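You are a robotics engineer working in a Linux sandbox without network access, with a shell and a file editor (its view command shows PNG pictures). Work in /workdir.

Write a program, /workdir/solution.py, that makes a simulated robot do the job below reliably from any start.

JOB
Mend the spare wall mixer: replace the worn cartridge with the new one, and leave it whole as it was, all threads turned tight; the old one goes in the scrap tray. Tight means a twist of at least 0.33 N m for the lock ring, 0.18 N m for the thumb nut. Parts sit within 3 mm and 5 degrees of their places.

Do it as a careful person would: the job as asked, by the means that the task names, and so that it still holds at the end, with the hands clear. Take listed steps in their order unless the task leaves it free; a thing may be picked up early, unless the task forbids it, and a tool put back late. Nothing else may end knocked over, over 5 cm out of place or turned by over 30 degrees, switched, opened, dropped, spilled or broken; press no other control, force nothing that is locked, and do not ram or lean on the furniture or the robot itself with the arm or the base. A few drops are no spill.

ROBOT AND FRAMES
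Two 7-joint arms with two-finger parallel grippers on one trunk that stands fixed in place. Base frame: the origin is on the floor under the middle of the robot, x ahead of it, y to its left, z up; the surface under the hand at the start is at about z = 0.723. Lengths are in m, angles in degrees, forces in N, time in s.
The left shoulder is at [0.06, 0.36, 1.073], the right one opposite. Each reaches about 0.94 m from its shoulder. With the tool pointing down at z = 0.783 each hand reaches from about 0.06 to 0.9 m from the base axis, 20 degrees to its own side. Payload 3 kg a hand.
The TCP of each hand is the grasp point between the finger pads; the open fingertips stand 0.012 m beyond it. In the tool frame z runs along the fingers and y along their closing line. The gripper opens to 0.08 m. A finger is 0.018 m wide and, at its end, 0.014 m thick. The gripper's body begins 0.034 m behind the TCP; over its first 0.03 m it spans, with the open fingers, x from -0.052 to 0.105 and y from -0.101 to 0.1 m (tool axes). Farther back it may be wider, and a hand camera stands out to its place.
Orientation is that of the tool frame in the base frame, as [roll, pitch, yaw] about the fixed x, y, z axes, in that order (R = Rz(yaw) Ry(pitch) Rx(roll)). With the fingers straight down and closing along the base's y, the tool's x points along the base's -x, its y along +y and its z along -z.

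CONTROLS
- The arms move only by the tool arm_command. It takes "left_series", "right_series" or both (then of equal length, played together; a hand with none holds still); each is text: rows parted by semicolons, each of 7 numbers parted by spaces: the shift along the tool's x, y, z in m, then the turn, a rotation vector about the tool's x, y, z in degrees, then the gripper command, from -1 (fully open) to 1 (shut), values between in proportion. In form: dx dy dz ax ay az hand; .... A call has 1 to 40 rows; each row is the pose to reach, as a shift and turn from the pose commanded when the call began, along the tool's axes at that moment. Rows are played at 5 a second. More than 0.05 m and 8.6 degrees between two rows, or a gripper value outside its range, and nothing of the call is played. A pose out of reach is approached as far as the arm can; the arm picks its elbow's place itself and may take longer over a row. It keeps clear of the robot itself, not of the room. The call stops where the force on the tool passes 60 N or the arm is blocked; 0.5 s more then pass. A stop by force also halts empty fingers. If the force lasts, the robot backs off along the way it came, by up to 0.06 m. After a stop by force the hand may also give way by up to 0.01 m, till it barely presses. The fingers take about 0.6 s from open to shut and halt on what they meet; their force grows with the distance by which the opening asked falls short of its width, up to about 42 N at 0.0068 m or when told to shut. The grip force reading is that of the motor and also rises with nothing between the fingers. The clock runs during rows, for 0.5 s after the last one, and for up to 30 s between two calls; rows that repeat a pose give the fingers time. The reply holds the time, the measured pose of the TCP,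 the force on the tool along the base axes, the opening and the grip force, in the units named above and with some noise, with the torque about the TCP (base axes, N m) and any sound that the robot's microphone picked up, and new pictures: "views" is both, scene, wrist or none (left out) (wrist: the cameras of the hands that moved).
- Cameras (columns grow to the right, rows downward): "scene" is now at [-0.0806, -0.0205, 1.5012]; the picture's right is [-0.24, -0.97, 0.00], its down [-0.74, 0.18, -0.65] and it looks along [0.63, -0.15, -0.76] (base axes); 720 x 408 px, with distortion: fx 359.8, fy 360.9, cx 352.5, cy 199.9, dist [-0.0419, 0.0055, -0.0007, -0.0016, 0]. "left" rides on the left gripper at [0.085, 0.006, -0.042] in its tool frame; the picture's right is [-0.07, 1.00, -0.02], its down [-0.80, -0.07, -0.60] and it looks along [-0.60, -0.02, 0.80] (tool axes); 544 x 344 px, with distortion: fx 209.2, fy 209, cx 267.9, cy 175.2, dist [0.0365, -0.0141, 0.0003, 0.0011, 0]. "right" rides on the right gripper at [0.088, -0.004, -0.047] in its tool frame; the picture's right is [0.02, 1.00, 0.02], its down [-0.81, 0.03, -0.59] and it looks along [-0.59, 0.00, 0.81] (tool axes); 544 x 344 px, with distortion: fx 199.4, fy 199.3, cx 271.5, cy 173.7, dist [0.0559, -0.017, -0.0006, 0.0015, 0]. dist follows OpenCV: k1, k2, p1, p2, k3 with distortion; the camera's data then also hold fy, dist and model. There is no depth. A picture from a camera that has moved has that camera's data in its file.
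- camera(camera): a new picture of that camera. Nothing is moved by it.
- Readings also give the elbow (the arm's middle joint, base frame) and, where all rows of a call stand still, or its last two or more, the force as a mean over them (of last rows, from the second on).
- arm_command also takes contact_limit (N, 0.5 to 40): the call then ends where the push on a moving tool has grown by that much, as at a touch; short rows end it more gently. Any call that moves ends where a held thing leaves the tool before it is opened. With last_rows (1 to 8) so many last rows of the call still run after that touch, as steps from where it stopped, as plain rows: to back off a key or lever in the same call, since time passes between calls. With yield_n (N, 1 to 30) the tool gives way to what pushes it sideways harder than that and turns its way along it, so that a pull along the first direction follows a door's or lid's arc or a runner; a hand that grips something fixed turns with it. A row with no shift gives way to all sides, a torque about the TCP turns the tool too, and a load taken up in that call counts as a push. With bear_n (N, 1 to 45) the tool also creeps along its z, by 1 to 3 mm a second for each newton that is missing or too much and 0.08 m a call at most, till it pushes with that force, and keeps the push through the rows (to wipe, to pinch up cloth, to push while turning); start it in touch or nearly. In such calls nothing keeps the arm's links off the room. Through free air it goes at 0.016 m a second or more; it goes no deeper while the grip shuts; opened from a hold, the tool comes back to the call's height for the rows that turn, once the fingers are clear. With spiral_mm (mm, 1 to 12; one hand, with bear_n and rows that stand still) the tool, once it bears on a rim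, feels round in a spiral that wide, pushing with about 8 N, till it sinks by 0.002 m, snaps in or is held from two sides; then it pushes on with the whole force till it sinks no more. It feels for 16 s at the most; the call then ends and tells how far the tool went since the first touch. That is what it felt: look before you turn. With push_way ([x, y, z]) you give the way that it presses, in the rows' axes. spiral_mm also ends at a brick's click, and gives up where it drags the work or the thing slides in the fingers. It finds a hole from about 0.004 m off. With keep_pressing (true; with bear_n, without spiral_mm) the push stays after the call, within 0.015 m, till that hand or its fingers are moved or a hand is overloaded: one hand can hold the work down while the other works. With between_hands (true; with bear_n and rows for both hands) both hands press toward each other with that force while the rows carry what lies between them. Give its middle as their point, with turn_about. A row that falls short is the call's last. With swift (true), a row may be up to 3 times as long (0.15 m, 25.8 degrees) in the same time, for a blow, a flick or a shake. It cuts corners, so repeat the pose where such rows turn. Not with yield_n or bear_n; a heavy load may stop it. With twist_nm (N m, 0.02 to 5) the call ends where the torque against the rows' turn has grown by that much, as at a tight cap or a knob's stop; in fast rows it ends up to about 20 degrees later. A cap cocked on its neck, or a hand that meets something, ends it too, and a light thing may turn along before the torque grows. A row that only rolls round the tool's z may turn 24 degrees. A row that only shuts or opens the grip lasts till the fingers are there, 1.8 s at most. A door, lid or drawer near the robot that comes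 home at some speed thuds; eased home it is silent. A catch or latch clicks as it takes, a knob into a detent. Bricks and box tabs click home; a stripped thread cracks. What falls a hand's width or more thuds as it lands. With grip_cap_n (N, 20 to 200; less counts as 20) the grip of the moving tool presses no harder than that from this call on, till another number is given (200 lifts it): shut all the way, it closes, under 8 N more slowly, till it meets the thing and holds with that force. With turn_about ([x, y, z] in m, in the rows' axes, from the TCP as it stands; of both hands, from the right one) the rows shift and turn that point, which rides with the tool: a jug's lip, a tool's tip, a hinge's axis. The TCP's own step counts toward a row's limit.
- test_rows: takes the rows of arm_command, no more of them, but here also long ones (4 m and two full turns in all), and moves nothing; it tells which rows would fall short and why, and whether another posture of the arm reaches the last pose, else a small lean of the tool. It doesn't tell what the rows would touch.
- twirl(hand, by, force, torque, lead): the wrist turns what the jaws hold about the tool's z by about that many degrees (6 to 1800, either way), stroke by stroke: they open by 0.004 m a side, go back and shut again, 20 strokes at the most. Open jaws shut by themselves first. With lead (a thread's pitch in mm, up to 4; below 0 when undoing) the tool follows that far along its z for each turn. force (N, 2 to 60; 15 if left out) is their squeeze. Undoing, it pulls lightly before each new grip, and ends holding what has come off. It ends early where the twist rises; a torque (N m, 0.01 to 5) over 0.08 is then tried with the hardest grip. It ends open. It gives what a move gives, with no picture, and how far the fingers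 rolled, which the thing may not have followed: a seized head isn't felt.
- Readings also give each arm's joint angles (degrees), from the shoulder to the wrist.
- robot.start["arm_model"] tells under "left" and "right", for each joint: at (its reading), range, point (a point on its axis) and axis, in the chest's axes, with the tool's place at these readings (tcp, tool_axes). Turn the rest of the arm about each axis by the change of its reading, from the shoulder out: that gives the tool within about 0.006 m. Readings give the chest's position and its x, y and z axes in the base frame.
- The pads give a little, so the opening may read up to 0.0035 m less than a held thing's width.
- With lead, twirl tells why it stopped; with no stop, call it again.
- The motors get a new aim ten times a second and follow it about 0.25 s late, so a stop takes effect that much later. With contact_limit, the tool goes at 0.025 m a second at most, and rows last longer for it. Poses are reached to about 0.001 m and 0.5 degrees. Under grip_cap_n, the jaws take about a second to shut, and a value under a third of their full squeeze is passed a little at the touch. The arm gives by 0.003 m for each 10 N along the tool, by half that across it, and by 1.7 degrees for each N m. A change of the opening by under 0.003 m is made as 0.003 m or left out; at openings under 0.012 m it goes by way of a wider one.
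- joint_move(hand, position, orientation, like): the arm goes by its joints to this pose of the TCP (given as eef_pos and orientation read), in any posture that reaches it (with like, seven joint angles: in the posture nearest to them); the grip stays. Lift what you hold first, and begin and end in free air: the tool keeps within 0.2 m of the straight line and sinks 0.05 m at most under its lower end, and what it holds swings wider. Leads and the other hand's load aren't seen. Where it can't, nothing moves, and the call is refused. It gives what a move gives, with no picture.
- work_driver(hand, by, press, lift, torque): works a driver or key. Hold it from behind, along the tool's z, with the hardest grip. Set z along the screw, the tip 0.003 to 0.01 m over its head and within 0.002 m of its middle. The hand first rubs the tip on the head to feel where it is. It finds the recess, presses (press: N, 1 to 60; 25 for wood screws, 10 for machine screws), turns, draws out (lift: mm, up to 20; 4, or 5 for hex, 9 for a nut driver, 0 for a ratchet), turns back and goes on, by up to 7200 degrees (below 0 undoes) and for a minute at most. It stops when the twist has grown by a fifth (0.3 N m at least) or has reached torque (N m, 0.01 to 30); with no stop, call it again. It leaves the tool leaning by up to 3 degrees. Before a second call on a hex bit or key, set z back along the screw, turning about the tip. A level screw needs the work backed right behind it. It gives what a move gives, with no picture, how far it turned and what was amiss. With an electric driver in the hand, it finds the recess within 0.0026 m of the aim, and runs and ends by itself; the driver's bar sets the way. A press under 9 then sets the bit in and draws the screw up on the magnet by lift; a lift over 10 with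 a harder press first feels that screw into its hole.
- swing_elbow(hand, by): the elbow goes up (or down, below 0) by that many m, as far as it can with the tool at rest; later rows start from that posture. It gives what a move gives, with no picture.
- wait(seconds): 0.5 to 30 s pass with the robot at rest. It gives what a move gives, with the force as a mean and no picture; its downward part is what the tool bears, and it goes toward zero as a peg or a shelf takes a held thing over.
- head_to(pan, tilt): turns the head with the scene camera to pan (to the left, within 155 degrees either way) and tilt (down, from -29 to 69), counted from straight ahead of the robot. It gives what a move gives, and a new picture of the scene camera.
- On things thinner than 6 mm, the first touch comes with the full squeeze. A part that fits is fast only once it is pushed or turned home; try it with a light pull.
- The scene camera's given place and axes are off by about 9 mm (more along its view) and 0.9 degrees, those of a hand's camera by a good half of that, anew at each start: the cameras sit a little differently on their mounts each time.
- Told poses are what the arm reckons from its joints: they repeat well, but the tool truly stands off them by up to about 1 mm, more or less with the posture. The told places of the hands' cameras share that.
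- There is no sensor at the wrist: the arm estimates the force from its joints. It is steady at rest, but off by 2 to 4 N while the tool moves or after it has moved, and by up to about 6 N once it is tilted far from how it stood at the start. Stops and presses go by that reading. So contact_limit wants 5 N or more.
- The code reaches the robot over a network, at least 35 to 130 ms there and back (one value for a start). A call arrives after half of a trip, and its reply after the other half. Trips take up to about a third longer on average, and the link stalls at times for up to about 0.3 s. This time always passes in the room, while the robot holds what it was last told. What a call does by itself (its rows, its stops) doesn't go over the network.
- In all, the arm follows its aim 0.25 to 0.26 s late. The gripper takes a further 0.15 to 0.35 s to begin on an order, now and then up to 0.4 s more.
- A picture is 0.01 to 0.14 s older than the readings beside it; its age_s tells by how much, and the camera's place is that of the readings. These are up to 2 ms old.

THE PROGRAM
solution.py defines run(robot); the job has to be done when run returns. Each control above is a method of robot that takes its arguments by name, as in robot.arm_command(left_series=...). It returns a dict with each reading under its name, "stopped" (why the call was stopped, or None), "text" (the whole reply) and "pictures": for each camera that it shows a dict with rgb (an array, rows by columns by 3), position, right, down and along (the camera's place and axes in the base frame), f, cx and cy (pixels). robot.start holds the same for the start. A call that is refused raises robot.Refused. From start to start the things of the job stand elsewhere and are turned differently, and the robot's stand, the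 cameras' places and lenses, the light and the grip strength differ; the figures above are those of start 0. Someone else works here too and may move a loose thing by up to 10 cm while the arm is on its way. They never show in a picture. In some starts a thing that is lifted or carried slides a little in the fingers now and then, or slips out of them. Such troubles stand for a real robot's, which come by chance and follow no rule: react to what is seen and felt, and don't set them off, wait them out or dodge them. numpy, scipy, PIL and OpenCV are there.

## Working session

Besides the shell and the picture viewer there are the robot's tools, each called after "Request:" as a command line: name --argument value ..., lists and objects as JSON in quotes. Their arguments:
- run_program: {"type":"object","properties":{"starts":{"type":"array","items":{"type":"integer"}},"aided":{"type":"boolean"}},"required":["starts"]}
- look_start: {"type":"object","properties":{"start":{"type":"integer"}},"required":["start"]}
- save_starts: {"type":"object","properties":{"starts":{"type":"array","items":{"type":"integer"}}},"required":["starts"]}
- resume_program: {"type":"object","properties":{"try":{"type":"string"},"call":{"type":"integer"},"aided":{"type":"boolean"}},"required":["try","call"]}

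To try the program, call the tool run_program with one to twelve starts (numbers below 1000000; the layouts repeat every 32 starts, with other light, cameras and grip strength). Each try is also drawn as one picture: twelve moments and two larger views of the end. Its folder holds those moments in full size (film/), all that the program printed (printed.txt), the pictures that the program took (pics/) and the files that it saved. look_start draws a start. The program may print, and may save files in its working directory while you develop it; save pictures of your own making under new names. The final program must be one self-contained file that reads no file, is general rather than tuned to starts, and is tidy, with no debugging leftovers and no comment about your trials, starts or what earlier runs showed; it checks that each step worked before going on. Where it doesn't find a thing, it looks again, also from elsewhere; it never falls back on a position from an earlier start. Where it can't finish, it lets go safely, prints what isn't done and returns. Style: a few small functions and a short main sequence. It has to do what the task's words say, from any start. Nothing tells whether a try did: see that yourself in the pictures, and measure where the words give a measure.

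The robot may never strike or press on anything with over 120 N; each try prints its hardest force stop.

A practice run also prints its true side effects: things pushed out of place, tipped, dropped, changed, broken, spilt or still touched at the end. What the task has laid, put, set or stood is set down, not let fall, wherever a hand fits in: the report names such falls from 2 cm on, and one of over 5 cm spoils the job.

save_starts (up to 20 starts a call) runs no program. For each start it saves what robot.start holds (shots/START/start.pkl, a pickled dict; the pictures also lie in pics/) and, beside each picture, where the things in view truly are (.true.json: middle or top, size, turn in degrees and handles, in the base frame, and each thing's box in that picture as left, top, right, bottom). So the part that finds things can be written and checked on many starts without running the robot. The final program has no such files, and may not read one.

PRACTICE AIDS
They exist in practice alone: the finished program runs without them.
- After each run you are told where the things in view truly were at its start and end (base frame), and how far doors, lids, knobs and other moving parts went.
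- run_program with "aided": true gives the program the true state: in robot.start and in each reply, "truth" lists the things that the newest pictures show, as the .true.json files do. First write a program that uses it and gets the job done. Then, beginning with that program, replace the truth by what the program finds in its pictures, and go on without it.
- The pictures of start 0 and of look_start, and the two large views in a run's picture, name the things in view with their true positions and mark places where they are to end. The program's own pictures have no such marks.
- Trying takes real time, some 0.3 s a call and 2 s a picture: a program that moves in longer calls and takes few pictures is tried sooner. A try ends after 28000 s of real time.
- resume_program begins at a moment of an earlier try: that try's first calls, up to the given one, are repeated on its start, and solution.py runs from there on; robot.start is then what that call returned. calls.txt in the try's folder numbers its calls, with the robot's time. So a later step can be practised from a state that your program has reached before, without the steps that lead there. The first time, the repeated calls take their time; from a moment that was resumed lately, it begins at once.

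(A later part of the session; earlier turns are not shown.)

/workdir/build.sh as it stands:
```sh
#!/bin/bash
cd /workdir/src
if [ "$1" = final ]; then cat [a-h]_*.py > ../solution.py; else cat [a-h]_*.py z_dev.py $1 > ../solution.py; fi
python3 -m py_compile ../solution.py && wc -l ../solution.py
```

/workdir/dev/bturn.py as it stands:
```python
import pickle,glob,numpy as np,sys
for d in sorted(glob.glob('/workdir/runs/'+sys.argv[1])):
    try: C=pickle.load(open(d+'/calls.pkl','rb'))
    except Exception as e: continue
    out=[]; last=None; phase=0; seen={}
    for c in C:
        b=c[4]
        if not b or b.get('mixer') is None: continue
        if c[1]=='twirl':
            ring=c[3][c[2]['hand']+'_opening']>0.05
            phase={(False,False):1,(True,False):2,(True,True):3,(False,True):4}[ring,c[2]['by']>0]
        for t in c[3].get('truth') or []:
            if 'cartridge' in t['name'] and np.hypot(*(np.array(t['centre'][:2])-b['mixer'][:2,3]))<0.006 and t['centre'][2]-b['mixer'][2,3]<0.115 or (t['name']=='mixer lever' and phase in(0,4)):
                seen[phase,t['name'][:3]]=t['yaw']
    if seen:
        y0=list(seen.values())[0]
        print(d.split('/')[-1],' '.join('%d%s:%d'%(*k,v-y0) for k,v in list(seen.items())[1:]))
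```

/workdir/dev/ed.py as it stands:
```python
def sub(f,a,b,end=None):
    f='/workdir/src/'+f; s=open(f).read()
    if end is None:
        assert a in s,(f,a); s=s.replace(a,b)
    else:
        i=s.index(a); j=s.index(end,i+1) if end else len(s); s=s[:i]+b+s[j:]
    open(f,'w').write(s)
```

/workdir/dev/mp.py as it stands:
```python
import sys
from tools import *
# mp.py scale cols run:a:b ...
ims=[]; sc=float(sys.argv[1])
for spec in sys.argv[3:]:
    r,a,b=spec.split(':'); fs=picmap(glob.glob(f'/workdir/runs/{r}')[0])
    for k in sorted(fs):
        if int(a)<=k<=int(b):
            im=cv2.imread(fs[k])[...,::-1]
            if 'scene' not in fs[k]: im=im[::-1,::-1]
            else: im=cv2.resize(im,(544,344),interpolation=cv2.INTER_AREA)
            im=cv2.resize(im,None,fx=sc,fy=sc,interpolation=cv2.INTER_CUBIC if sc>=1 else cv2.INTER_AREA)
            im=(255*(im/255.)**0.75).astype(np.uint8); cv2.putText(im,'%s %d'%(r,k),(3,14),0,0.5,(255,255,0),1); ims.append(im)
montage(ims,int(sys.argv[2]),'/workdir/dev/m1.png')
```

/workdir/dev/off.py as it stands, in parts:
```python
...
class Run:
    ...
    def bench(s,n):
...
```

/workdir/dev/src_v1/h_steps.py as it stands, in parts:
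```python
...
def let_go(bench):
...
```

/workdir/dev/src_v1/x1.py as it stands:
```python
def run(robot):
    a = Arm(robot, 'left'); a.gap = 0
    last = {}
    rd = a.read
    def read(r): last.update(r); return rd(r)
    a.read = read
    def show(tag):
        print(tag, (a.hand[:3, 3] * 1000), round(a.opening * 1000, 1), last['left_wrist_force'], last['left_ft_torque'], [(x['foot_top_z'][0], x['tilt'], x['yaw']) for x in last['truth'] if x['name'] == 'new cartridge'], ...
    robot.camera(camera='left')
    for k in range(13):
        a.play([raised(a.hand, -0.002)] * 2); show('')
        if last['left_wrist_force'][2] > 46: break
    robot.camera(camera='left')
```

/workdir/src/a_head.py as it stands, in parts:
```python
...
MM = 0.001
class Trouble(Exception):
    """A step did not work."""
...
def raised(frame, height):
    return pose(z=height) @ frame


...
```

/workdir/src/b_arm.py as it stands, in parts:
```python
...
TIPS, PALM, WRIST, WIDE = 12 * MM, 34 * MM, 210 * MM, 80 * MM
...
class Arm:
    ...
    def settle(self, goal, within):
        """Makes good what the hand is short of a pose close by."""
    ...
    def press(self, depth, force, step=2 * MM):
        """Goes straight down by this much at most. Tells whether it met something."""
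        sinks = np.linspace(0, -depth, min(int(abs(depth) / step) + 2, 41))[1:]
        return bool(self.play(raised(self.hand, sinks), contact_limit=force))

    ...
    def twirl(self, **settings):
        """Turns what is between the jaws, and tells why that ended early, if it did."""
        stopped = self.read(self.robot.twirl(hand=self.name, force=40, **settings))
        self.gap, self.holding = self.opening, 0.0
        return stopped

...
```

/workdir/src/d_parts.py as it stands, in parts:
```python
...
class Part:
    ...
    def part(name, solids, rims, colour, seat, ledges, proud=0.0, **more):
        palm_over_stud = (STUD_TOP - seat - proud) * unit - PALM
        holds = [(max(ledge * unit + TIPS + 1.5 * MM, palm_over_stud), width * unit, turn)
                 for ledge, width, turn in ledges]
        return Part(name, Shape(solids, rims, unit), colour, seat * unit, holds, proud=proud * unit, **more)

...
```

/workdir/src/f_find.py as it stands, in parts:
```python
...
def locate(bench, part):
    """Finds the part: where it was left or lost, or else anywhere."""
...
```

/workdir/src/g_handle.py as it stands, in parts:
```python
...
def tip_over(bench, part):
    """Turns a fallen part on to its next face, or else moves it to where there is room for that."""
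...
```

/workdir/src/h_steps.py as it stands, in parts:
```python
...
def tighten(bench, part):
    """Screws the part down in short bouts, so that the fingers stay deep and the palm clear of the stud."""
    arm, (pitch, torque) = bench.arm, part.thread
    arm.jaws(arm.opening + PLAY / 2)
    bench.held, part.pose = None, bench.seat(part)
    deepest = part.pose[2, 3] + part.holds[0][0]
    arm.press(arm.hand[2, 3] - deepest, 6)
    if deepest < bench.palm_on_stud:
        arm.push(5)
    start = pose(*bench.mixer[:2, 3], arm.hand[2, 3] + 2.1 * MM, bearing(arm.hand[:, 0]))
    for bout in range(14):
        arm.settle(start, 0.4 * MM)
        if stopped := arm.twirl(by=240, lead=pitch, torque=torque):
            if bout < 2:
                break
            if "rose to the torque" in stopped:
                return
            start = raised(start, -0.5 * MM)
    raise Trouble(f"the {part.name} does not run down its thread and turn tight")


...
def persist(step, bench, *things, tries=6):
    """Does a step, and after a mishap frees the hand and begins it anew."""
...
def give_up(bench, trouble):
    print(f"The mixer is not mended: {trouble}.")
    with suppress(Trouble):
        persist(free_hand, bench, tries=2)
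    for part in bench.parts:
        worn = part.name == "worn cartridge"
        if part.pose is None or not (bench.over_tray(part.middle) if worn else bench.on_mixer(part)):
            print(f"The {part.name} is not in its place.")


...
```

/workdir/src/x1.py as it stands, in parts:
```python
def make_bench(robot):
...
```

View /workdir/dev/m1.png

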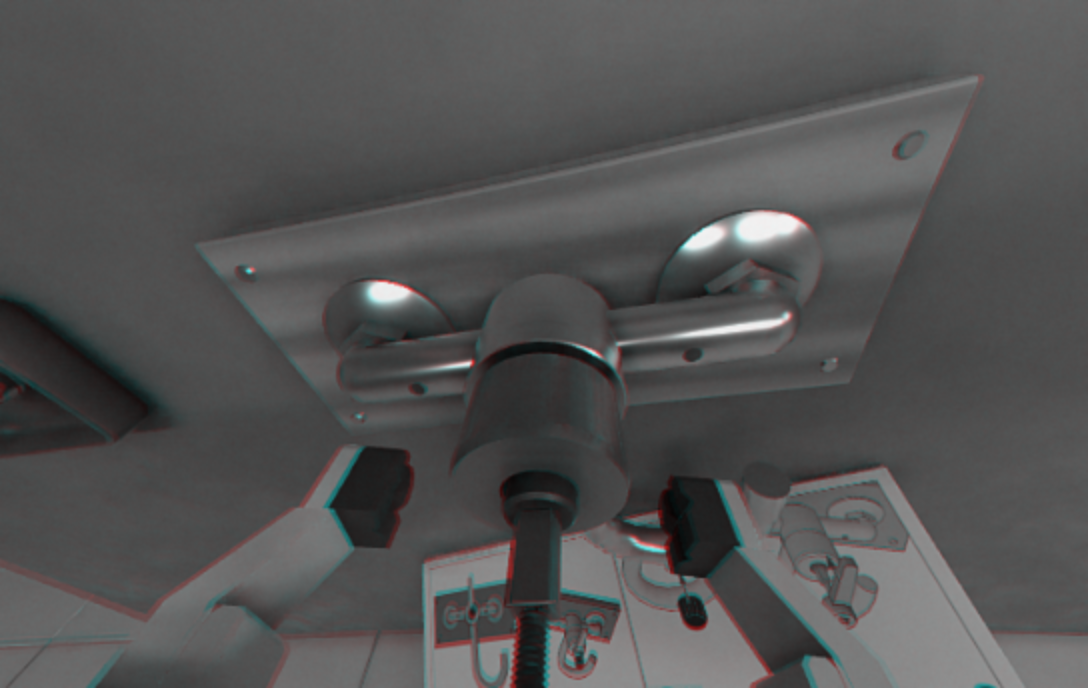

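```bash
cd /workdir/dev; cat ed.py; W=170 ./lg 030_start22 | tail -28
```

```text
def sub(f,a,b,end=None):
    f='/workdir/src/'+f; s=open(f).read()
    if end is None:
        assert a in s,(f,a); s=s.replace(a,b)
    else:
        i=s.index(a); j=s.index(end,i+1) if end else len(s); s=s[:i]+b+s[j:]
    open(f,'w').write(s)
 666 1435.8 FIT cover sleeve x3 0.15 at [-148.5 -5.9 30.2 -103.6 70.3 -180. ] tilt 110 TRUE@644 [-137.1 10.7 57.5] yaw 11 tilt 180 
 666 1435.8 FIT cover sleeve x3 0.37 at [-147.5 -2.9 32.6 -170.9 0. -180. ] tilt 180 TRUE@644 [-137.1 10.7 57.5] yaw 11 tilt 180 
 666 1435.8 FIT cover sleeve x3 0.45 at [-147.2 -2.9 32.6 -148.7 2.3 -179.6] tilt 178 TRUE@644 [-137.1 10.7 57.5] yaw 11 tilt 180 
 666 1435.8 measure -> MEASURED cover sleeve [-147.5 -2.9 32.6 -170.9 0. -180. ] tilt 180 TRUE@644 [-137.1 10.7 57.5] yaw 11 tilt 180 (5s)
 666 1435.8 choose_grip -> left [-147.5 -2.9 18.4 9.1 25. -0. ] w 51.5 
 669 1444.1 FIT cover sleeve x1 0.31 at [-147.7 -2.9 32.6 -170.9 0. -180. ] tilt 180 TRUE@644 [-137.1 10.7 57.5] yaw 11 tilt 180 
 671 1448.8 . {10} z 17.7 open 71.7 F [0.6, 0.7, -0.1] 
 675 1453.1 grasp -> opening 52.0 
 675 1453.1 set_down [-200. -140. 33.2 180. 0. 180. ]
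 677 1456.0 . {6} z 33.7 open 51.3 F [3.6, -0.5, -0.5] TOUCH
 677 1456.0 !! set_down the cover sleeve does not get to its place
 677 1456.0 set_down [-200. -140. 33.3 175.9 0.1 -179.9]
 679 1458.5 . {6} z 33.7 open 51.3 F [3.5, -0.6, -0.3] TOUCH
 679 1458.5 !! set_down the cover sleeve does not get to its place
 679 1458.5 set_down [-200. -140. 33.3 175.9 0.1 -179.9]
 681 1460.9 . {6} z 33.7 open 51.3 F [3.0, -0.2, -1.0] TOUCH
 681 1460.9 !! set_down the cover sleeve does not get to its place
 681 1460.9 set_down [-200. -140. 33.3 175.9 0.1 -179.9]
 683 1463.2 . {6} z 33.7 open 51.3 F [3.0, -0.7, -1.5] TOUCH
 683 1463.2 !! set_down the cover sleeve does not get to its place
 684 1465.1 ** SLID cover sleeve [2. -1. -3.1 -2. -2. ] open 51.0
 685 1470.1 ** SLID cover sleeve [0.3 0.5 -0.6 0.2 -25. ] open 51.0
 686 1471.4 END thumb nut seat 127.7 TRUE@686 [-38.8 218.9 0.5] yaw -1 tilt 0
 686 1471.4 END lever seat 107.0 TRUE@686 [-234.5 81.2 0.5] yaw 0 tilt 0
 686 1471.4 END cover sleeve seat 72.8 TRUE@686 [-449.9 427.4 321.5] yaw 10 tilt 153
 686 1471.4 END lock ring seat 75.6 TRUE@686 [-177.5 199.7 0.5] yaw -179 tilt 0
 686 1471.4 END worn cartridge seat 63.7 TRUE@686 [11.1 -345.4 4.5] yaw 5 tilt 0
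 686 1471.4 END new cartridge seat 63.7 TRUE@686 [-200.9 -20.8 0.5] yaw 0 tilt 0
```

```bash
cd /workdir/dev; cat > e.py <<'EOF'
from ed import sub
sub('h_steps.py','''    for bout in range(14):''','''    firm = 0
    for bout in range(16):
        arm.settle(start, 0.4 * MM)
        if stopped := arm.twirl(by=30 if firm else 240, lead=pitch, torque=torque):
            if bout < 2:
                break
            if "rose to the torque" not in stopped:
                start = raised(start, -0.5 * MM)
            elif (firm := firm + 1) == 3:  # a thread that is stopped in full swing gives a little more
                return
''',end='''    raise Trouble(f"the {part.name} does not run down''')
sub('h_steps.py','''    with suppress(Trouble):
        persist(free_hand, bench, tries=2)
''','''    with suppress(Trouble):
        persist(free_hand, bench, tries=2)
    with suppress(Trouble, bench.robot.Refused):
        if bench.held:
            bench.arm.press(0.2, 6, 5 * MM)
            let_go(bench)
''')
EOF
python3 e.py; W=170 ./lg 030_start19 110 165 | grep -v "FIT" ; W=170 ./lg 030_start19 300 330 | grep -v FIT; grep END ../runs/030_start19/log.txt
```

```text
 110 265.1 measure -> MEASURED lever [0.6 0.4 105.8 0.7 -3.1 1.1] tilt 3 TRUE@110 [-35.1 0.9 101.1] yaw -1 tilt 3 (5s)
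 110 265.1 park lever
 110 265.1 choose_grip -> right [0. 0. 122.4 0.7 0. 0. ] w 26.4 
 114 276.7 . {10} z 122.7 open 46.7 F [-0.1, -0.2, 4.3] 
 116 279.4 grasp -> opening 25.5 
 117 282.1 . {25} z 159.7 open 15.2 F [-0.3, -0.2, 1.8] the held thing left the tool; 
 117 282.1 !! park the part slipped out of the fingers
 117 282.1 !! take_off the part slipped out of the fingers
 119 284.6 . {6} z 156.7 open 25.1 F [-0.4, 0.4, 1.2] 
 123 290.4 take_off lever
 130 302.3 measure -> MEASURED lever [-1.8 -0.4 122.2 -4.3 -8.5 5.2] tilt 10 TRUE@130 [-35.9 3.8 99.1] yaw -6 tilt 18 (4s)
 130 302.3 park lever
 130 302.3 choose_grip -> right [0. 0. 138.7 -4.3 0. 0. ] w 26.4 
 135 314.2 . {10} z 139.0 open 46.0 F [1.3, -1.8, 4.0] 
 139 318.6 grasp -> opening 25.8 
 140 320.2 . {25} z 158.9 open 25.8 F [-0.1, -0.8, -1.0] 
 140 320.2 set_down [-200. -20. 0. 0. 0. 0.]
 142 325.5 ** SLID mixer lever [0.1 0.2 -0.6 0.6 -10. ] open 25.8
 142 325.5 ** DROP lever [-95.7 -10.2 63.8 -2. 10.6 -1.9]
 143 327.0 ** ['heard: thud']
 144 328.7 . wait {'seconds': 1} z 79.6 open 33.8 F [0.9, -1.0, 0.6] 
 144 328.7 !! set_down (forced)
 144 328.7 !! park (forced)
 144 328.7 !! take_off (forced)
 146 330.7 . {6} z 77.7 open 44.1 F [1.3, -0.5, 1.8] 
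 150 336.7 take_off lever
 157 350.4 . {12} z 104.9 open 80.2 F [1.2, -2.1, 2.0] 
 159 351.3 measure -> MEASURED lever [-92.8 5.7 12.8 5.8 -5. -90. ] tilt 90 TRUE@159 [-128.8 12. -5.9] yaw -84 tilt 90 (16s)
 159 351.3 take_off cover sleeve
 300 683.7 . {12} z 66.1 open 80.2 F [1.5, 0.3, 1.0] 
 302 684.6 measure -> MEASURED lever [-92.9 5.5 13.9 6.4 -5. -90. ] tilt 90 TRUE@302 [-128.8 12. -5.9] yaw -84 tilt 90 (17s)
 302 684.6 choose_grip -> right [-93.9 15. 19.7 6.4 0. 0. ] w 20.3 
 304 704.6 . {12} z 59.3 open 80.2 F [0.7, -0.5, 1.7] 
 309 710.8 . {10} z 19.9 open 39.9 F [1.6, -1.0, 2.3] 
 311 712.9 grasp -> opening 20.1 
 311 712.9 set_down [-206.3 -301.2 13.2 7. -5. -90. ]
 313 722.5 ** SLID mixer lever [0.5 0.3 -0.4 3.9 0. ] open 20.1
 314 726.0 . {6} z 20.0 open 20.1 F [1.9, -3.1, 0.1] TOUCH
 316 728.2 . {6} z 17.8 open 30.0 F [2.1, -2.2, 1.1] 
 320 733.8 fit new cartridge
 328 747.3 measure -> MEASURED new cartridge [-52.2 -226.2 1.1 29.7 0. 0. ] tilt 0 TRUE@328 [-54.1 -226.9 1.1] yaw 30 tilt 0 (3s)
 328 747.3 choose_grip -> None 
 328 747.3 park new cartridge
 328 747.3 choose_grip -> right [-52.2 -226.2 57.3 29.7 0. 0. ] w 8.1 
1302 2357.6 END thumb nut seat 125.3 TRUE@1302 [-201.3   81.1    1.1] yaw 171 tilt 0
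1302 2357.6 END lever seat 105.0 TRUE@1302 [-343.9 -272.4   -8.9] yaw -102 tilt 90
1302 2357.6 END cover sleeve seat 71.4 TRUE@1302 [-201.1 -100.5    1.1] yaw -1 tilt 0
1302 2357.6 END lock ring seat 74.2 TRUE@1302 [-277.8 -292.6    1.1] yaw -42 tilt 0
1302 2357.6 END worn cartridge seat 62.5 TRUE@1302 [   4.1 -341.1    5.1] yaw 5 tilt 0
1302 2357.6 END new cartridge seat 62.5 TRUE@1302 [-242.8 -300.2    1.1] yaw -1 tilt 0
```

```bash
cd /workdir; cat > dev/x_t1.py <<'EOF'
def right(bench, part):
    for _ in range(7):
        locate(bench, part)
        if part.upright: return
        tip_over(bench, part)
def _run(robot):
    bench = make_bench(robot)
    persist(right, bench, bench.parts[1])
EOF
python3 dev/mkx.py 030_start19 159 dev/x_t1.py; ./build.sh x1.py
```

```text
1460 ../solution.py
```

Request:
resume_program --try "030_start19" --call 159 --aided true

```text
start 19: the program ran to its end; ended at 801 s after 144 calls; force stops 0; side effects: none; picture: runs/035_start19/film.png
truly, at the start (base frame, m): new cartridge middle [0.62, -0.237, 0.755], turned -74.0 degrees; cover sleeve middle [0.728, -0.03, 0.805], turned -105.0 degrees; mixer lever middle [0.695, -0.021, 0.832], turned -105.0 degrees; thumb nut middle [0.728, -0.03, 0.852], turned 62.0 degrees; scrap top [0.652, -0.364, 0.722], turned -100.0 degrees; scrap tray middle [0.652, -0.364, 0.731], turned -100.0 degrees
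truly, at the end (base frame, m): new cartridge middle [0.62, -0.237, 0.755], turned -74.0 degrees; cover sleeve middle [0.728, -0.03, 0.805], turned -105.0 degrees; mixer lever middle [0.395, -0.252, 0.728], turned -94.0 degrees; thumb nut middle [0.554, 0.098, 0.727], turned 67.0 degrees; worn cartridge middle [0.726, -0.029, 0.817], turned -105.0 degrees; scrap tray middle [0.652, -0.364, 0.731], turned -100.0 degrees
Setback: -1.005 is not a number from -1 to 1.
calls 143 time 800.9 cpu 289
```

```bash
cd /workdir; W=170 dev/lg 035_start19 | grep -v "FIT"
```

```text
 2 353.6 . {6} z 102.4 open 80.2 F [0.9, -1.7, 1.8] 
 14 373.2 measure -> MEASURED lever [-92.7 5.3 13.3 6.2 -5. -90. ] tilt 90 TRUE@14 [-128.8 12. -5.9] yaw -84 tilt 90 (17s)
 14 373.2 tip_over lever
 14 373.2 choose_grip -> right [-93.7 14.8 19.1 6.2 0. 0. ] w 20.3 
 16 395.4 . {12} z 58.8 open 80.2 F [0.5, -1.1, 1.0] 
 21 401.9 . {10} z 19.6 open 39.9 F [0.1, 0.2, 1.0] 
 24 405.1 grasp -> opening 20.1 
 24 405.1 set_down [-239.3 -185.8 55.5 2.7 -2.9 -34.9]
 26 411.7 ** SLID mixer lever [-0.1 0.2 -0.3 1.5 -9. ] open 20.1
 27 414.1 . {6} z 62.2 open 20.1 F [0.5, -1.7, 1.8] 
 29 416.0 . {6} z 60.4 open 30.0 F [0.1, -1.9, 2.0] 
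 35 426.1 . {12} z 60.3 open 79.8 F [0.6, -0.6, 1.2] 
 42 436.8 measure -> False (13s)
 42 436.8 search lever
 46 487.1 . {12} z 63.7 open 79.8 F [-0.5, -0.9, 2.6] 
 53 497.4 measure -> MEASURED lever [-247.8 -121.9 22.2 35.9 -8. 180. ] tilt 172 TRUE@53 [-275.4 -141.2 -8.9] yaw -145 tilt 172 (16s)
 53 497.4 tip_over lever
 53 497.4 choose_grip -> right [-246.7 -121.2 19.6 35.9 0. 0. ] w 26.3 
 58 520.2 . {10} z 19.7 open 46.0 F [1.6, -1.2, 2.4] 
 61 523.9 grasp -> opening 25.5 
 61 523.9 set_down [-242.3 -172. 69.4 13.1 -4.6 124.7]
 63 529.2 . {6} z 63.1 open 25.5 F [3.7, -3.9, -0.8] 
 65 531.6 . {6} z 60.8 open 35.3 F [3.0, -2.9, -0.1] 
 71 542.0 . {12} z 59.7 open 79.4 F [0.4, -1.9, 0.8] 
 78 552.6 measure -> MEASURED lever [-227.1 -182. 22.8 3.6 -8. 180. ] tilt 172 TRUE@78 [-260.3 -183.8 -8.9] yaw -177 tilt 172 (15s)
 78 552.6 tip_over lever
 78 552.6 choose_grip -> right [-225.8 -182. 20.2 3.6 0. 0. ] w 26.3 
 84 576.1 . {10} z 20.0 open 46.7 F [1.0, 1.3, 1.9] 
 88 580.6 grasp -> opening 25.5 
 88 580.6 set_down [-242. -171.9 69.4 10.8 -4.6 124.7]
 90 585.8 . {6} z 62.1 open 25.5 F [4.0, -3.4, 0.4] 
 92 587.9 . {6} z 59.6 open 35.3 F [3.9, -3.1, 1.6] 
 98 598.0 . {12} z 60.5 open 79.4 F [2.9, -0.1, 2.1] 
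 105 608.7 measure -> False (16s)
 105 608.7 search lever
 109 662.0 . {12} z 67.1 open 79.4 F [0.4, 0.6, 0.9] 
 116 672.5 measure -> False (12s)
 119 693.0 ** MOVED mixer lever since 118 [0.406, -0.176, 0.728] -109.0 -> [0.395, -0.252, 0.728] -94.0 0 hand [438.6 -187.7 826.8]
 119 693.0 . {12} z 63.3 open 79.4 F [0.7, -0.3, 1.9] 
 126 703.5 measure -> False (12s)
 133 728.0 measure -> False (12s)
 142 784.6 measure -> MEASURED lever [-233.9 -291.2 0.4 11.1 0. 0. ] tilt 0 TRUE@142 [-268.3 -297.4 1.1] yaw 10 tilt 0 (15s)
 143 800.9 END thumb nut seat 125.3 TRUE@143 [-201.3 81.1 1.1] yaw 171 tilt 0
 143 800.9 END lever seat 105.0 TRUE@143 [-268.3 -297.4 1.1] yaw 10 tilt 0
 143 800.9 END cover sleeve seat 71.4 TRUE@143 [-0.9 0.4 72.1] yaw -1 tilt 0
 143 800.9 END lock ring seat 74.2 TRUE@13 [-0.9 0.4 76.1] yaw -34 tilt 0
 143 800.9 END worn cartridge seat 62.5 TRUE@143 [-3.1 0.9 62.1] yaw -1 tilt 1
 143 800.9 END new cartridge seat 62.5 TRUE@143 [-54.1 -226.9 1.1] yaw 30 tilt 0
```

```bash
cd /workdir/dev; cat > e.py <<'EOF'
from ed import sub
sub('b_arm.py','''        self.gap, self.holding = self.opening, 0.0
''','''        self.gap, self.holding = min(self.opening, WIDE), 0.0
''')
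EOF
python3 e.py; cd ..; ./build.sh
```

```text
1439 ../solution.py
```

Request:
run_program --starts '[96,97,98,99,100,101,102,103,104,105,106,107]' --aided true

```text
start 96: the program ran to its end; ended at 1334 s after 591 calls; force stops 0; side effects: none; picture: runs/036_start96/film.png
truly, at the start (base frame, m): new cartridge middle [0.553, -0.01, 0.76], turned -176.0 degrees; cover sleeve middle [0.647, 0.049, 0.81], turned -96.0 degrees; mixer lever middle [0.612, 0.053, 0.837], turned -96.0 degrees; thumb nut middle [0.647, 0.049, 0.857], turned 34.0 degrees; scrap top [0.615, -0.297, 0.727], turned -96.0 degrees; scrap tray middle [0.615, -0.297, 0.737], turned -96.0 degrees
truly, at the end (base frame, m): cover sleeve middle [0.647, 0.048, 0.81], turned -96.0 degrees; mixer lever middle [0.613, 0.052, 0.838], turned -96.0 degrees; thumb nut middle [0.647, 0.049, 0.856], turned 120.0 degrees; worn cartridge middle [0.609, -0.296, 0.764], turned -126.0 degrees; scrap top [0.615, -0.297, 0.727], turned -96.0 degrees
The mixer is mended, and the worn cartridge is in the scrap tray.
calls 591 time 1334.2 cpu 66

start 97: the program ran to its end; ended at 284 s after 212 calls; force stops 0; side effects: none; picture: runs/036_start97/film.png
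truly, at the start (base frame, m): new cartridge middle [0.764, -0.144, 0.767], turned -176.0 degrees; cover sleeve middle [0.711, 0.023, 0.823], turned -102.0 degrees; mixer lever middle [0.674, 0.031, 0.852], turned -102.0 degrees; thumb nut middle [0.711, 0.023, 0.876], turned 26.0 degrees; scrap top [0.588, -0.141, 0.73], turned 125.0 degrees; scrap tray middle [0.588, -0.141, 0.74], turned 125.0 degrees
truly, at the end (base frame, m): new cartridge middle [0.764, -0.144, 0.767], turned -176.0 degrees; cover sleeve middle [0.711, 0.023, 0.823], turned -102.0 degrees; mixer lever middle [0.674, 0.031, 0.852], turned -102.0 degrees; thumb nut middle [0.711, 0.023, 0.876], turned 26.0 degrees; scrap top [0.588, -0.141, 0.73], turned 125.0 degrees
Looking again: the marks on the mixer do not show.
Looking again: the marks on the mixer do not show.
Looking again: the marks on the mixer do not show.
Looking again: the marks on the mixer do not show.
Looking again: the marks on the mixer do not show.
Looking again: the marks on the mixer do not show.
Looking again: the marks on the mixer do not show.
The mixer is not mended: the mixer is nowhere to be seen.
calls 212 time 283.9 cpu 5

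start 98: the program ran to its end; ended at 1565 s after 654 calls; force stops 0; side effects: none; picture: runs/036_start98/film.png
truly, at the start (base frame, m): new cartridge middle [0.681, -0.104, 0.763], turned -5.0 degrees; cover sleeve middle [0.674, 0.071, 0.813], turned -95.0 degrees; mixer lever middle [0.64, 0.074, 0.84], turned -95.0 degrees; thumb nut middle [0.674, 0.071, 0.859], turned -95.0 degrees; scrap top [0.649, -0.27, 0.73], turned -97.0 degrees; scrap tray middle [0.649, -0.27, 0.739], turned -97.0 degrees
truly, at the end (base frame, m): cover sleeve middle [0.674, 0.072, 0.813], turned -95.0 degrees; mixer lever middle [0.641, 0.075, 0.84], turned -97.0 degrees; thumb nut middle [0.674, 0.071, 0.859], turned 156.0 degrees; worn cartridge middle [0.645, -0.273, 0.767], turned -126.0 degrees; scrap top [0.649, -0.27, 0.73], turned -97.0 degrees
The mixer is mended, and the worn cartridge is in the scrap tray.
calls 654 time 1565.3 cpu 73

start 99: the program ran to its end; ended at 1721 s after 700 calls; force stops 0; side effects: none; picture: runs/036_start99/film.png
truly, at the start (base frame, m): new cartridge middle [0.632, -0.002, 0.764], turned 5.0 degrees; cover sleeve middle [0.619, 0.199, 0.813], turned -81.0 degrees; mixer lever middle [0.585, 0.193, 0.839], turned -81.0 degrees; thumb nut middle [0.619, 0.199, 0.859], turned 157.0 degrees; scrap top [0.685, -0.131, 0.731], turned -77.0 degrees; scrap tray middle [0.685, -0.131, 0.74], turned -77.0 degrees; leaflet middle [0.871, 0.304, 0.855], turned -87.0 degrees
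truly, at the end (base frame, m): cover sleeve middle [0.62, 0.198, 0.813], turned -81.0 degrees; mixer lever middle [0.586, 0.194, 0.84], turned -83.0 degrees; thumb nut middle [0.619, 0.199, 0.858], turned -5.0 degrees; worn cartridge middle [0.68, -0.133, 0.767], turned -92.0 degrees; scrap top [0.685, -0.131, 0.731], turned -77.0 degrees
Setback: the part slipped out of the fingers.
The mixer is mended, and the worn cartridge is in the scrap tray.
calls 700 time 1721.0 cpu 240

start 100: the program ran to its end; ended at 1504 s after 603 calls; force stops 0; side effects: none; picture: runs/036_start100/film.png
truly, at the start (base frame, m): new cartridge middle [0.544, -0.114, 0.764], turned -6.0 degrees; cover sleeve middle [0.66, 0.029, 0.818], turned -101.0 degrees; mixer lever middle [0.624, 0.036, 0.848], turned -101.0 degrees; thumb nut middle [0.66, 0.029, 0.868], turned -101.0 degrees; scrap top [0.678, -0.175, 0.728], turned 2.0 degrees; scrap tray middle [0.678, -0.175, 0.738], turned 2.0 degrees
truly, at the end (base frame, m): cover sleeve middle [0.661, 0.029, 0.818], turned -101.0 degrees; mixer lever middle [0.624, 0.035, 0.848], turned -101.0 degrees; thumb nut middle [0.66, 0.029, 0.868], turned 69.0 degrees; worn cartridge middle [0.674, -0.175, 0.768], turned -105.0 degrees; scrap top [0.678, -0.175, 0.728], turned 2.0 degrees
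The mixer is mended, and the worn cartridge is in the scrap tray.
calls 603 time 1503.9 cpu 135

start 101: the program ran to its end; ended at 1602 s after 666 calls; force stops 0; side effects: none; picture: runs/036_start101/film.png
truly, at the start (base frame, m): new cartridge middle [0.611, 0.115, 0.756], turned -5.0 degrees; cover sleeve middle [0.656, 0.275, 0.811], turned -86.0 degrees; mixer lever middle [0.619, 0.272, 0.841], turned -86.0 degrees; thumb nut middle [0.656, 0.275, 0.861], turned -86.0 degrees; scrap top [0.663, -0.051, 0.72], turned -67.0 degrees; scrap tray middle [0.663, -0.051, 0.729], turned -67.0 degrees
truly, at the end (base frame, m): cover sleeve middle [0.656, 0.274, 0.811], turned 123.0 degrees; mixer lever middle [0.619, 0.272, 0.841], turned -87.0 degrees; thumb nut middle [0.656, 0.275, 0.861], turned 164.0 degrees; worn cartridge middle [0.66, -0.052, 0.76], turned -82.0 degrees; scrap top [0.664, -0.051, 0.72], turned -68.0 degrees
Setback: the part slipped out of the fingers.
The mixer is mended, and the worn cartridge is in the scrap tray.
calls 666 time 1602.1 cpu 104

start 102: the program ran to its end; ended at 1415 s after 600 calls; force stops 0; side effects: none; picture: runs/036_start102/film.png
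truly, at the start (base frame, m): new cartridge middle [0.531, -0.08, 0.764], turned -36.0 degrees; cover sleeve middle [0.651, 0.119, 0.819], turned -85.0 degrees; mixer lever middle [0.614, 0.116, 0.849], turned -85.0 degrees; thumb nut middle [0.651, 0.119, 0.87], turned 78.0 degrees; scrap top [0.728, -0.156, 0.728], turned 176.0 degrees; scrap tray middle [0.728, -0.156, 0.737], turned 176.0 degrees; leaflet middle [0.96, 0.02, 0.852], turned -103.0 degrees
truly, at the end (base frame, m): cover sleeve middle [0.652, 0.119, 0.819], turned -85.0 degrees; mixer lever middle [0.615, 0.116, 0.849], turned -86.0 degrees; thumb nut middle [0.651, 0.119, 0.869], turned 44.0 degrees; worn cartridge middle [0.721, -0.156, 0.768], turned -93.0 degrees; scrap top [0.728, -0.156, 0.728], turned 176.0 degrees
The mixer is mended, and the worn cartridge is in the scrap tray.
calls 600 time 1414.9 cpu 72

start 103: the program ran to its end; ended at 1498 s after 618 calls; force stops 0; side effects: none; picture: runs/036_start103/film.png
truly, at the start (base frame, m): new cartridge middle [0.648, -0.092, 0.761], turned -177.0 degrees; cover sleeve middle [0.692, 0.054, 0.813], turned -95.0 degrees; mixer lever middle [0.657, 0.057, 0.839], turned -95.0 degrees; thumb nut middle [0.692, 0.054, 0.861], turned 13.0 degrees; scrap top [0.674, -0.254, 0.728], turned -76.0 degrees; scrap tray middle [0.674, -0.254, 0.738], turned -76.0 degrees
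truly, at the end (base frame, m): cover sleeve middle [0.692, 0.054, 0.812], turned -94.0 degrees; mixer lever middle [0.658, 0.058, 0.84], turned -97.0 degrees; thumb nut middle [0.692, 0.054, 0.859], turned 2.0 degrees; worn cartridge middle [0.668, -0.252, 0.765], turned -120.0 degrees; scrap top [0.674, -0.254, 0.728], turned -76.0 degrees
The mixer is mended, and the worn cartridge is in the scrap tray.
calls 618 time 1497.5 cpu 69

start 104: the program ran to its end; ended at 1484 s after 573 calls; force stops 0; side effects: none; picture: runs/036_start104/film.png
truly, at the start (base frame, m): new cartridge middle [0.697, -0.316, 0.77], turned -172.0 degrees; cover sleeve middle [0.73, -0.136, 0.826], turned -105.0 degrees; mixer lever middle [0.693, -0.126, 0.857], turned -105.0 degrees; thumb nut middle [0.73, -0.136, 0.878], turned -105.0 degrees; scrap top [0.725, -0.424, 0.733], turned -100.0 degrees; scrap tray middle [0.725, -0.424, 0.742], turned -100.0 degrees
truly, at the end (base frame, m): new cartridge middle [0.729, -0.135, 0.839], turned -105.0 degrees; cover sleeve middle [0.73, -0.136, 0.826], turned -105.0 degrees; mixer lever middle [0.694, -0.126, 0.857], turned -106.0 degrees; thumb nut middle [0.73, -0.136, 0.878], turned -178.0 degrees; worn cartridge middle [0.72, -0.422, 0.774], turned -101.0 degrees; scrap top [0.725, -0.424, 0.733], turned -100.0 degrees
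The mixer is mended, and the worn cartridge is in the scrap tray.
calls 573 time 1484.3 cpu 72

start 105: the program ran to its end; ended at 1435 s after 605 calls; force stops 0; side effects: none; picture: runs/036_start105/film.png
truly, at the start (base frame, m): new cartridge middle [0.554, 0.141, 0.757], turned 0.0 degrees; cover sleeve middle [0.725, 0.175, 0.807], turned -92.0 degrees; mixer lever middle [0.691, 0.176, 0.834], turned -92.0 degrees; thumb nut middle [0.725, 0.175, 0.854], turned -160.0 degrees; scrap top [0.708, -0.158, 0.724], turned -88.0 degrees; scrap tray middle [0.708, -0.158, 0.734], turned -88.0 degrees
truly, at the end (base frame, m): cover sleeve middle [0.726, 0.174, 0.807], turned -93.0 degrees; mixer lever middle [0.691, 0.177, 0.835], turned -95.0 degrees; thumb nut middle [0.725, 0.175, 0.853], turned -7.0 degrees; worn cartridge middle [0.703, -0.158, 0.761], turned -105.0 degrees; scrap top [0.708, -0.158, 0.724], turned -88.0 degrees
The mixer is mended, and the worn cartridge is in the scrap tray.
calls 605 time 1434.6 cpu 89

start 106: the program ran to its end; ended at 2436 s after 1002 calls; force stops 2, the hardest at 64 N; side effects: none; picture: runs/036_start106/film.png
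truly, at the start (base frame, m): new cartridge middle [0.546, 0.136, 0.761], turned -23.0 degrees; cover sleeve middle [0.643, 0.295, 0.817], turned -82.0 degrees; mixer lever middle [0.605, 0.289, 0.847], turned -82.0 degrees; thumb nut middle [0.643, 0.295, 0.868], turned -82.0 degrees; scrap top [0.709, -0.051, 0.723], turned -68.0 degrees; scrap tray middle [0.709, -0.051, 0.733], turned -68.0 degrees
truly, at the end (base frame, m): new cartridge middle [0.642, 0.294, 0.829], turned -83.0 degrees; cover sleeve middle [0.452, 0.225, 0.738], turned -114.0 degrees; mixer lever middle [0.511, 0.517, 0.731], turned -81.0 degrees; lock ring middle [0.643, 0.295, 0.815], turned 81.0 degrees; thumb nut middle [0.435, 0.344, 0.729], turned -36.0 degrees; worn cartridge middle [0.705, -0.048, 0.736], turned -109.0 degrees; scrap top [0.709, -0.051, 0.723], turned -68.0 degrees; leaflet middle [0.934, 0.201, 0.85], turned -80.0 degrees; scrap tray middle [0.709, -0.051, 0.733], turned -68.0 degrees
Setback: the part slipped out of the fingers.
Setback: the lever stands askew.
Setback: the left arm falls short.
                                  ^^^^^^^^^^^^^^^^^^^^^^^^^^^^^^^^^^^^
RuntimeError: too many calls

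calls 1002 time 2436.1 cpu 127

start 107: the program ran to its end; ended at 1405 s after 552 calls; force stops 0; side effects: none; picture: runs/036_start107/film.png
truly, at the start (base frame, m): new cartridge middle [0.682, 0.214, 0.749], turned -8.0 degrees; cover sleeve middle [0.751, 0.349, 0.8], turned -75.0 degrees; mixer lever middle [0.717, 0.34, 0.828], turned -75.0 degrees; thumb nut middle [0.751, 0.349, 0.848], turned 51.0 degrees; scrap top [0.769, 0.096, 0.716], turned 26.0 degrees
truly, at the end (base frame, m): cover sleeve middle [0.751, 0.349, 0.8], turned -75.0 degrees; mixer lever middle [0.718, 0.341, 0.828], turned -76.0 degrees; thumb nut middle [0.751, 0.349, 0.847], turned -95.0 degrees; worn cartridge middle [0.764, 0.094, 0.753], turned -79.0 degrees; scrap top [0.769, 0.096, 0.716], turned 26.0 degrees
The mixer is mended, and the worn cartridge is in the scrap tray.
calls 552 time 1405.1 cpu 71
```

```bash
cd /workdir; W=200 dev/lg 036_start97 | head -12; ls runs/036_start97/pics | grep png | head -20 | tr '\n' ' '; python3 dev/bturn.py '036*'; for r in runs/036_*; do grep "MEASURED lever" $r/log.txt | awk '$1<800' | tail -1 | sed -e 's/  */ /g' | cut -c1-150; done; cd dev; python3 mp.py 0.7 4 036_start97:1:30
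```

```text
 14 16.8 . joint_move {'position': [0.4497, 0.2501, 1.08], 'orientation': [180, 0, 180], 'like': [15, -15, 5, 135, 0, 60, 20]} z 357.0 open 79.9 F [2.0, -1.3, 1.8] 
 28 33.5 fit_mixer -> False [320.0, 135.0, 723.0, -3.0] s 1.000 mount None 
 45 59.9 . joint_move {'position': [0.4499, 0.2509, 1.0784], 'orientation': [180, 0, 180], 'like': [15, -15, 5, 135, 0, 60, 20]} z 355.1 open 79.9 F [2.7, -1.1, 0.4] 
 59 76.8 fit_mixer -> False [320.0, 140.0, 723.0, -3.0] s 1.000 mount None 
 74 99.0 . joint_move {'position': [0.4497, 0.2495, 1.0802], 'orientation': [180, 0, 180], 'like': [15, -15, 5, 135, 0, 60, 20]} z 356.9 open 79.9 F [2.2, -0.3, 1.5] 
 88 115.8 fit_mixer -> False [310.0, 165.0, 723.0, -3.0] s 1.000 mount None 
 103 138.0 . joint_move {'position': [0.4503, 0.25, 1.0804], 'orientation': [180, 0, 180], 'like': [15, -15, 5, 135, 0, 60, 20]} z 357.2 open 79.9 F [2.3, 0.6, 1.8] 
 117 154.8 fit_mixer -> False [315.0, 155.0, 723.0, -3.0] s 1.000 mount None 
 132 178.0 . joint_move {'position': [0.4495, 0.2496, 1.0804], 'orientation': [180, 0, 180], 'like': [15, -15, 5, 135, 0, 60, 20]} z 357.1 open 79.9 F [1.6, 0.5, 1.7] 
 146 195.2 fit_mixer -> False [305.0, 160.0, 723.0, -3.0] s 1.000 mount None 
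 161 216.0 . joint_move {'position': [0.4496, 0.2509, 1.0794], 'orientation': [180, 0, 180], 'like': [15, -15, 5, 135, 0, 60, 20]} z 356.8 open 79.9 F [1.2, -0.8, 1.8] 
 175 232.9 fit_mixer -> False [310.0, 130.0, 723.0, -3.0] s 1.000 mount None 
000_left.png 000_right.png 000_scene.png 003_left.png 006_left.png 008_left.png 010_left.png 013_left.png 019_left.png 021_left.png 024_left.png 026_left.png 028_left.png 031_left.png 033_left.png 037_scene.png 040_left.png 043_left.png 045_left.png 047_left.png 036_start100 1wor:0 2wor:0 2new:0 3new:0 4new:0 4mix:0
036_start101 1wor:0 2wor:0 2new:0 3new:-1 4new:-1 4mix:-1
036_start102 1wor:0 2wor:0 2new:0 3new:0 4new:0 4mix:-1
036_start103 1wor:0 2wor:0 2new:0 3new:-1 4new:-1 4mix:-2
036_start104 1wor:0 2wor:0 2new:0 3new:0 4new:0 4mix:-1
036_start105 1wor:0 2wor:-1 2new:-1 3new:-2 4new:-2 4mix:-3
036_start106 1wor:0 2wor:0 2new:1 3new:-1 4new:0 4mix:1 1new:-4
036_start107 1wor:0 2wor:0 2new:0 3new:0 4new:0 4mix:-1
036_start96 1wor:0 2wor:0 2new:0 3new:1 4new:1 4mix:0
036_start97 
036_start98 1wor:0 2wor:0 2new:1 3new:-2 4new:-2 4mix:-2
036_start99 1wor:0 2wor:0 2new:0 3new:-1 4new:-1 4mix:-2
 601 1492.3 measure -> MEASURED lever [ 0.5 -0.6 111.5 0.1 0.9 1. ] tilt 1 TRUE@601 [-36.6 -1. 113.4] yaw 0 tilt 0 (6s)
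 664 1590.1 measure -> MEASURED lever [ -0. -0.5 112.2 -0.5 1.1 -0.8] tilt 1 TRUE@664 [-36.8 0. 113.7] yaw -1 tilt 0 (7s)
 598 1403.5 measure -> MEASURED lever [ 0.8 -0.8 112.8 -1.8 0.6 -0.2] tilt 1 TRUE@598 [-37. 0.5 113.9] yaw -1 tilt 0 (6s)
 616 1485.5 measure -> MEASURED lever [ 0.9 0.2 105.7 -1.8 0.7 1.2] tilt 1 TRUE@616 [-34.1 1. 105.8] yaw -2 tilt 0 (6s)
 571 1472.2 measure -> MEASURED lever [ 0.4 -0.2 115.4 -2. 0.7 -1.7] tilt 2 TRUE@571 [-37.8 0.6 117. ] yaw -1 tilt 0 (7s)
 603 1421.6 measure -> MEASURED lever [ -0.1 0.4 103.3 -3.3 0.5 -0.7] tilt 1 TRUE@603 [-33.9 1.8 103.7] yaw -3 tilt 0 (7s)
 718 1688.7 measure -> MEASURED lever [-60.2 239.7 -0.6 0.3 0. 0. ] tilt 0 TRUE@718 [-98.1 239.2 0.4] yaw 1 tilt 0 (5s)
 550 1394.6 measure -> MEASURED lever [ 1.6 -1. 106.3 -0.8 0. -6.3] tilt 6 TRUE@550 [-34.5 -0.1 106.9] yaw -1 tilt 0 (6s)
 589 1322.1 measure -> MEASURED lever [ 0.7 -0.2 103.3 -0.3 0.8 0.8] tilt 1 TRUE@589 [-33.5 -0.1 104.6] yaw -0 tilt 0 (6s)
 652 1553.7 measure -> MEASURED lever [ 0.4 -0.4 102.2 -2.7 0.9 -0.6] tilt 1 TRUE@652 [-32.5 1.3 104.3] yaw -2 tilt 0 (6s)
 698 1710.7 measure -> MEASURED lever [ 0.4 0. 101.7 -2. 1. 0.2] tilt 1 TRUE@698 [-33.1 0.8 102.4] yaw -2 tilt 0 (6s)
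```

View /workdir/dev/m1.png

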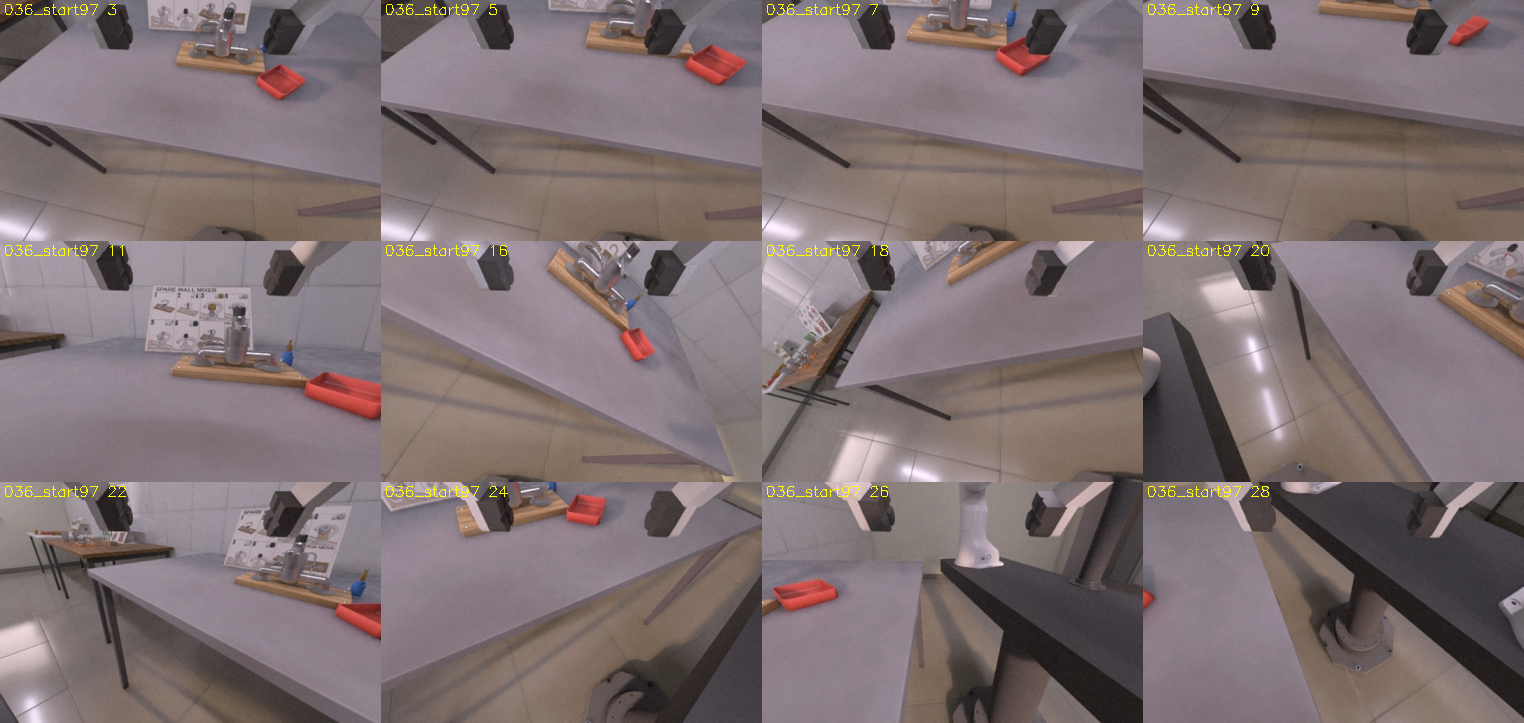

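```bash
cd /workdir; ls shots | tr '\n' ' '; cat dev/t_b1.py | head -30; cat dev/off.py; nproc
```

```text
0 1 10 11 12 13 14 15 16 17 18 19 2 20 21 22 23 24 25 26 27 28 29 3 30 31 4 5 6 7 8 9 import os; os.environ['OMP_NUM_THREADS']='1'; os.environ['OPENBLAS_NUM_THREADS']='1'
exec(open('/workdir/dev/off.py').read())
import warnings,multiprocessing as mp; warnings.simplefilter('ignore'); cv2.setNumThreads(1)
cases=pickle.load(open('cases.pkl','rb')); RC={}
_cs=colour_share
def colour_share(views,part,points): return np.ones(len(points)) if part.name!='lever' else _cs(views,part,points)+0.25
def one(c):
    name,n,pn,centre,fallen,where,ok,t=c
    if name not in RC: RC.clear(); RC[name]=Run(name)
    R=RC[name]; B=R.bench(n); part=[p for p in B.parts if p.name==pn][0]
    views=[R.view(k) for k in [k for k in sorted(R.pics) if k<=n][-3:]]
    f,s=max(matches(B,views,part,centre,None if fallen else 1),key=lambda m:m[1],default=(None,0))
    if f is None: return c,f,s,None
    P=part.shape.hulls[0].points; P=placed(f,part.shape.middle+0.6*(P-part.shape.middle))
    col=np.array([[v.sample(l,P) for v in views for l in [g(v)]] for g in (lambda v:v.red-v.blue,lambda v:v.red,lambda v:v.light,lambda v:v.busy)]).reshape(4,-1)
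    return c,f,s,col
with mp.Pool(2) as p: out=p.map(one,cases,10)
pickle.dump(out,open('b1.pkl','wb'))
import glob,pickle,time,sys
from tools import load,montage,picmap
exec(''.join(open(f).read() for f in sorted(glob.glob('/workdir/src/[a-h]_*.py'))))
_src=open('/workdir/src/z_dev.py').read(); exec(_src[_src.index('def draw'):_src.index('def true_of')])
np.set_printoptions(precision=2,suppress=True,linewidth=200)
class FakeRobot:
    start=pickle.load(open('/workdir/shots/0/start.pkl','rb'))
class Run:
    def __init__(s,name):
        s.dir=glob.glob('/workdir/runs/'+name)[0]; s.name=s.dir.split('/')[-1]
        s.calls={c[0]:c for c in pickle.load(open(s.dir+'/calls.pkl','rb'))}; s.pics=picmap(s.dir)
    def view(s,n,mount='logged'):
        c=s.calls[n]; b=c[4]; cam=c[2].get('camera','scene')
        if cam=='scene': return View(load(s.pics[n]))
        arm=Arm(FakeRobot,cam)
        v=View(dict(load(s.pics[n]),n=n),b['mount'] if isinstance(mount,str) else mount,[placed(b['hand'],f) for f in arm.fingers(b['opening'])]); v.hand=b['hand']
        return v
    def bench(s,n):
        c=s.calls[n]; b=c[4]; B=Bench(FakeRobot); B.mixer,B.unit,B.tray,B.grip=b['mixer'],b['unit'],b['tray'],b['grip']
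        B.arm=B.arms[c[2].get('camera')=='right' or 'right_series' in c[2]]; B.arm.mount=b['mount']; B.arm.hand=b['hand']; B.arm.opening=b['opening']
        B.parts=make_parts(B.unit)
        for p in B.parts:
            p.pose=b['poses'].get(p.name)
            if p.name==b['held']: B.held=p
        B.arms.sort(key=lambda arm: norm(B.mixer[:3,3]-arm.shoulder))
        return B
    def truth(s,n=10**9):
        T={}
        for k,c in s.calls.items():
            if k<=n:
                for t in c[3].get('truth') or []: T[t['name'].replace('mixer ','')]=dict(t,n=k)
        return T
def runs(pat): return [Run(d.split('/')[-1]) for d in sorted(glob.glob('/workdir/runs/'+pat)) if glob.glob(d+'/calls.pkl')]
2
```

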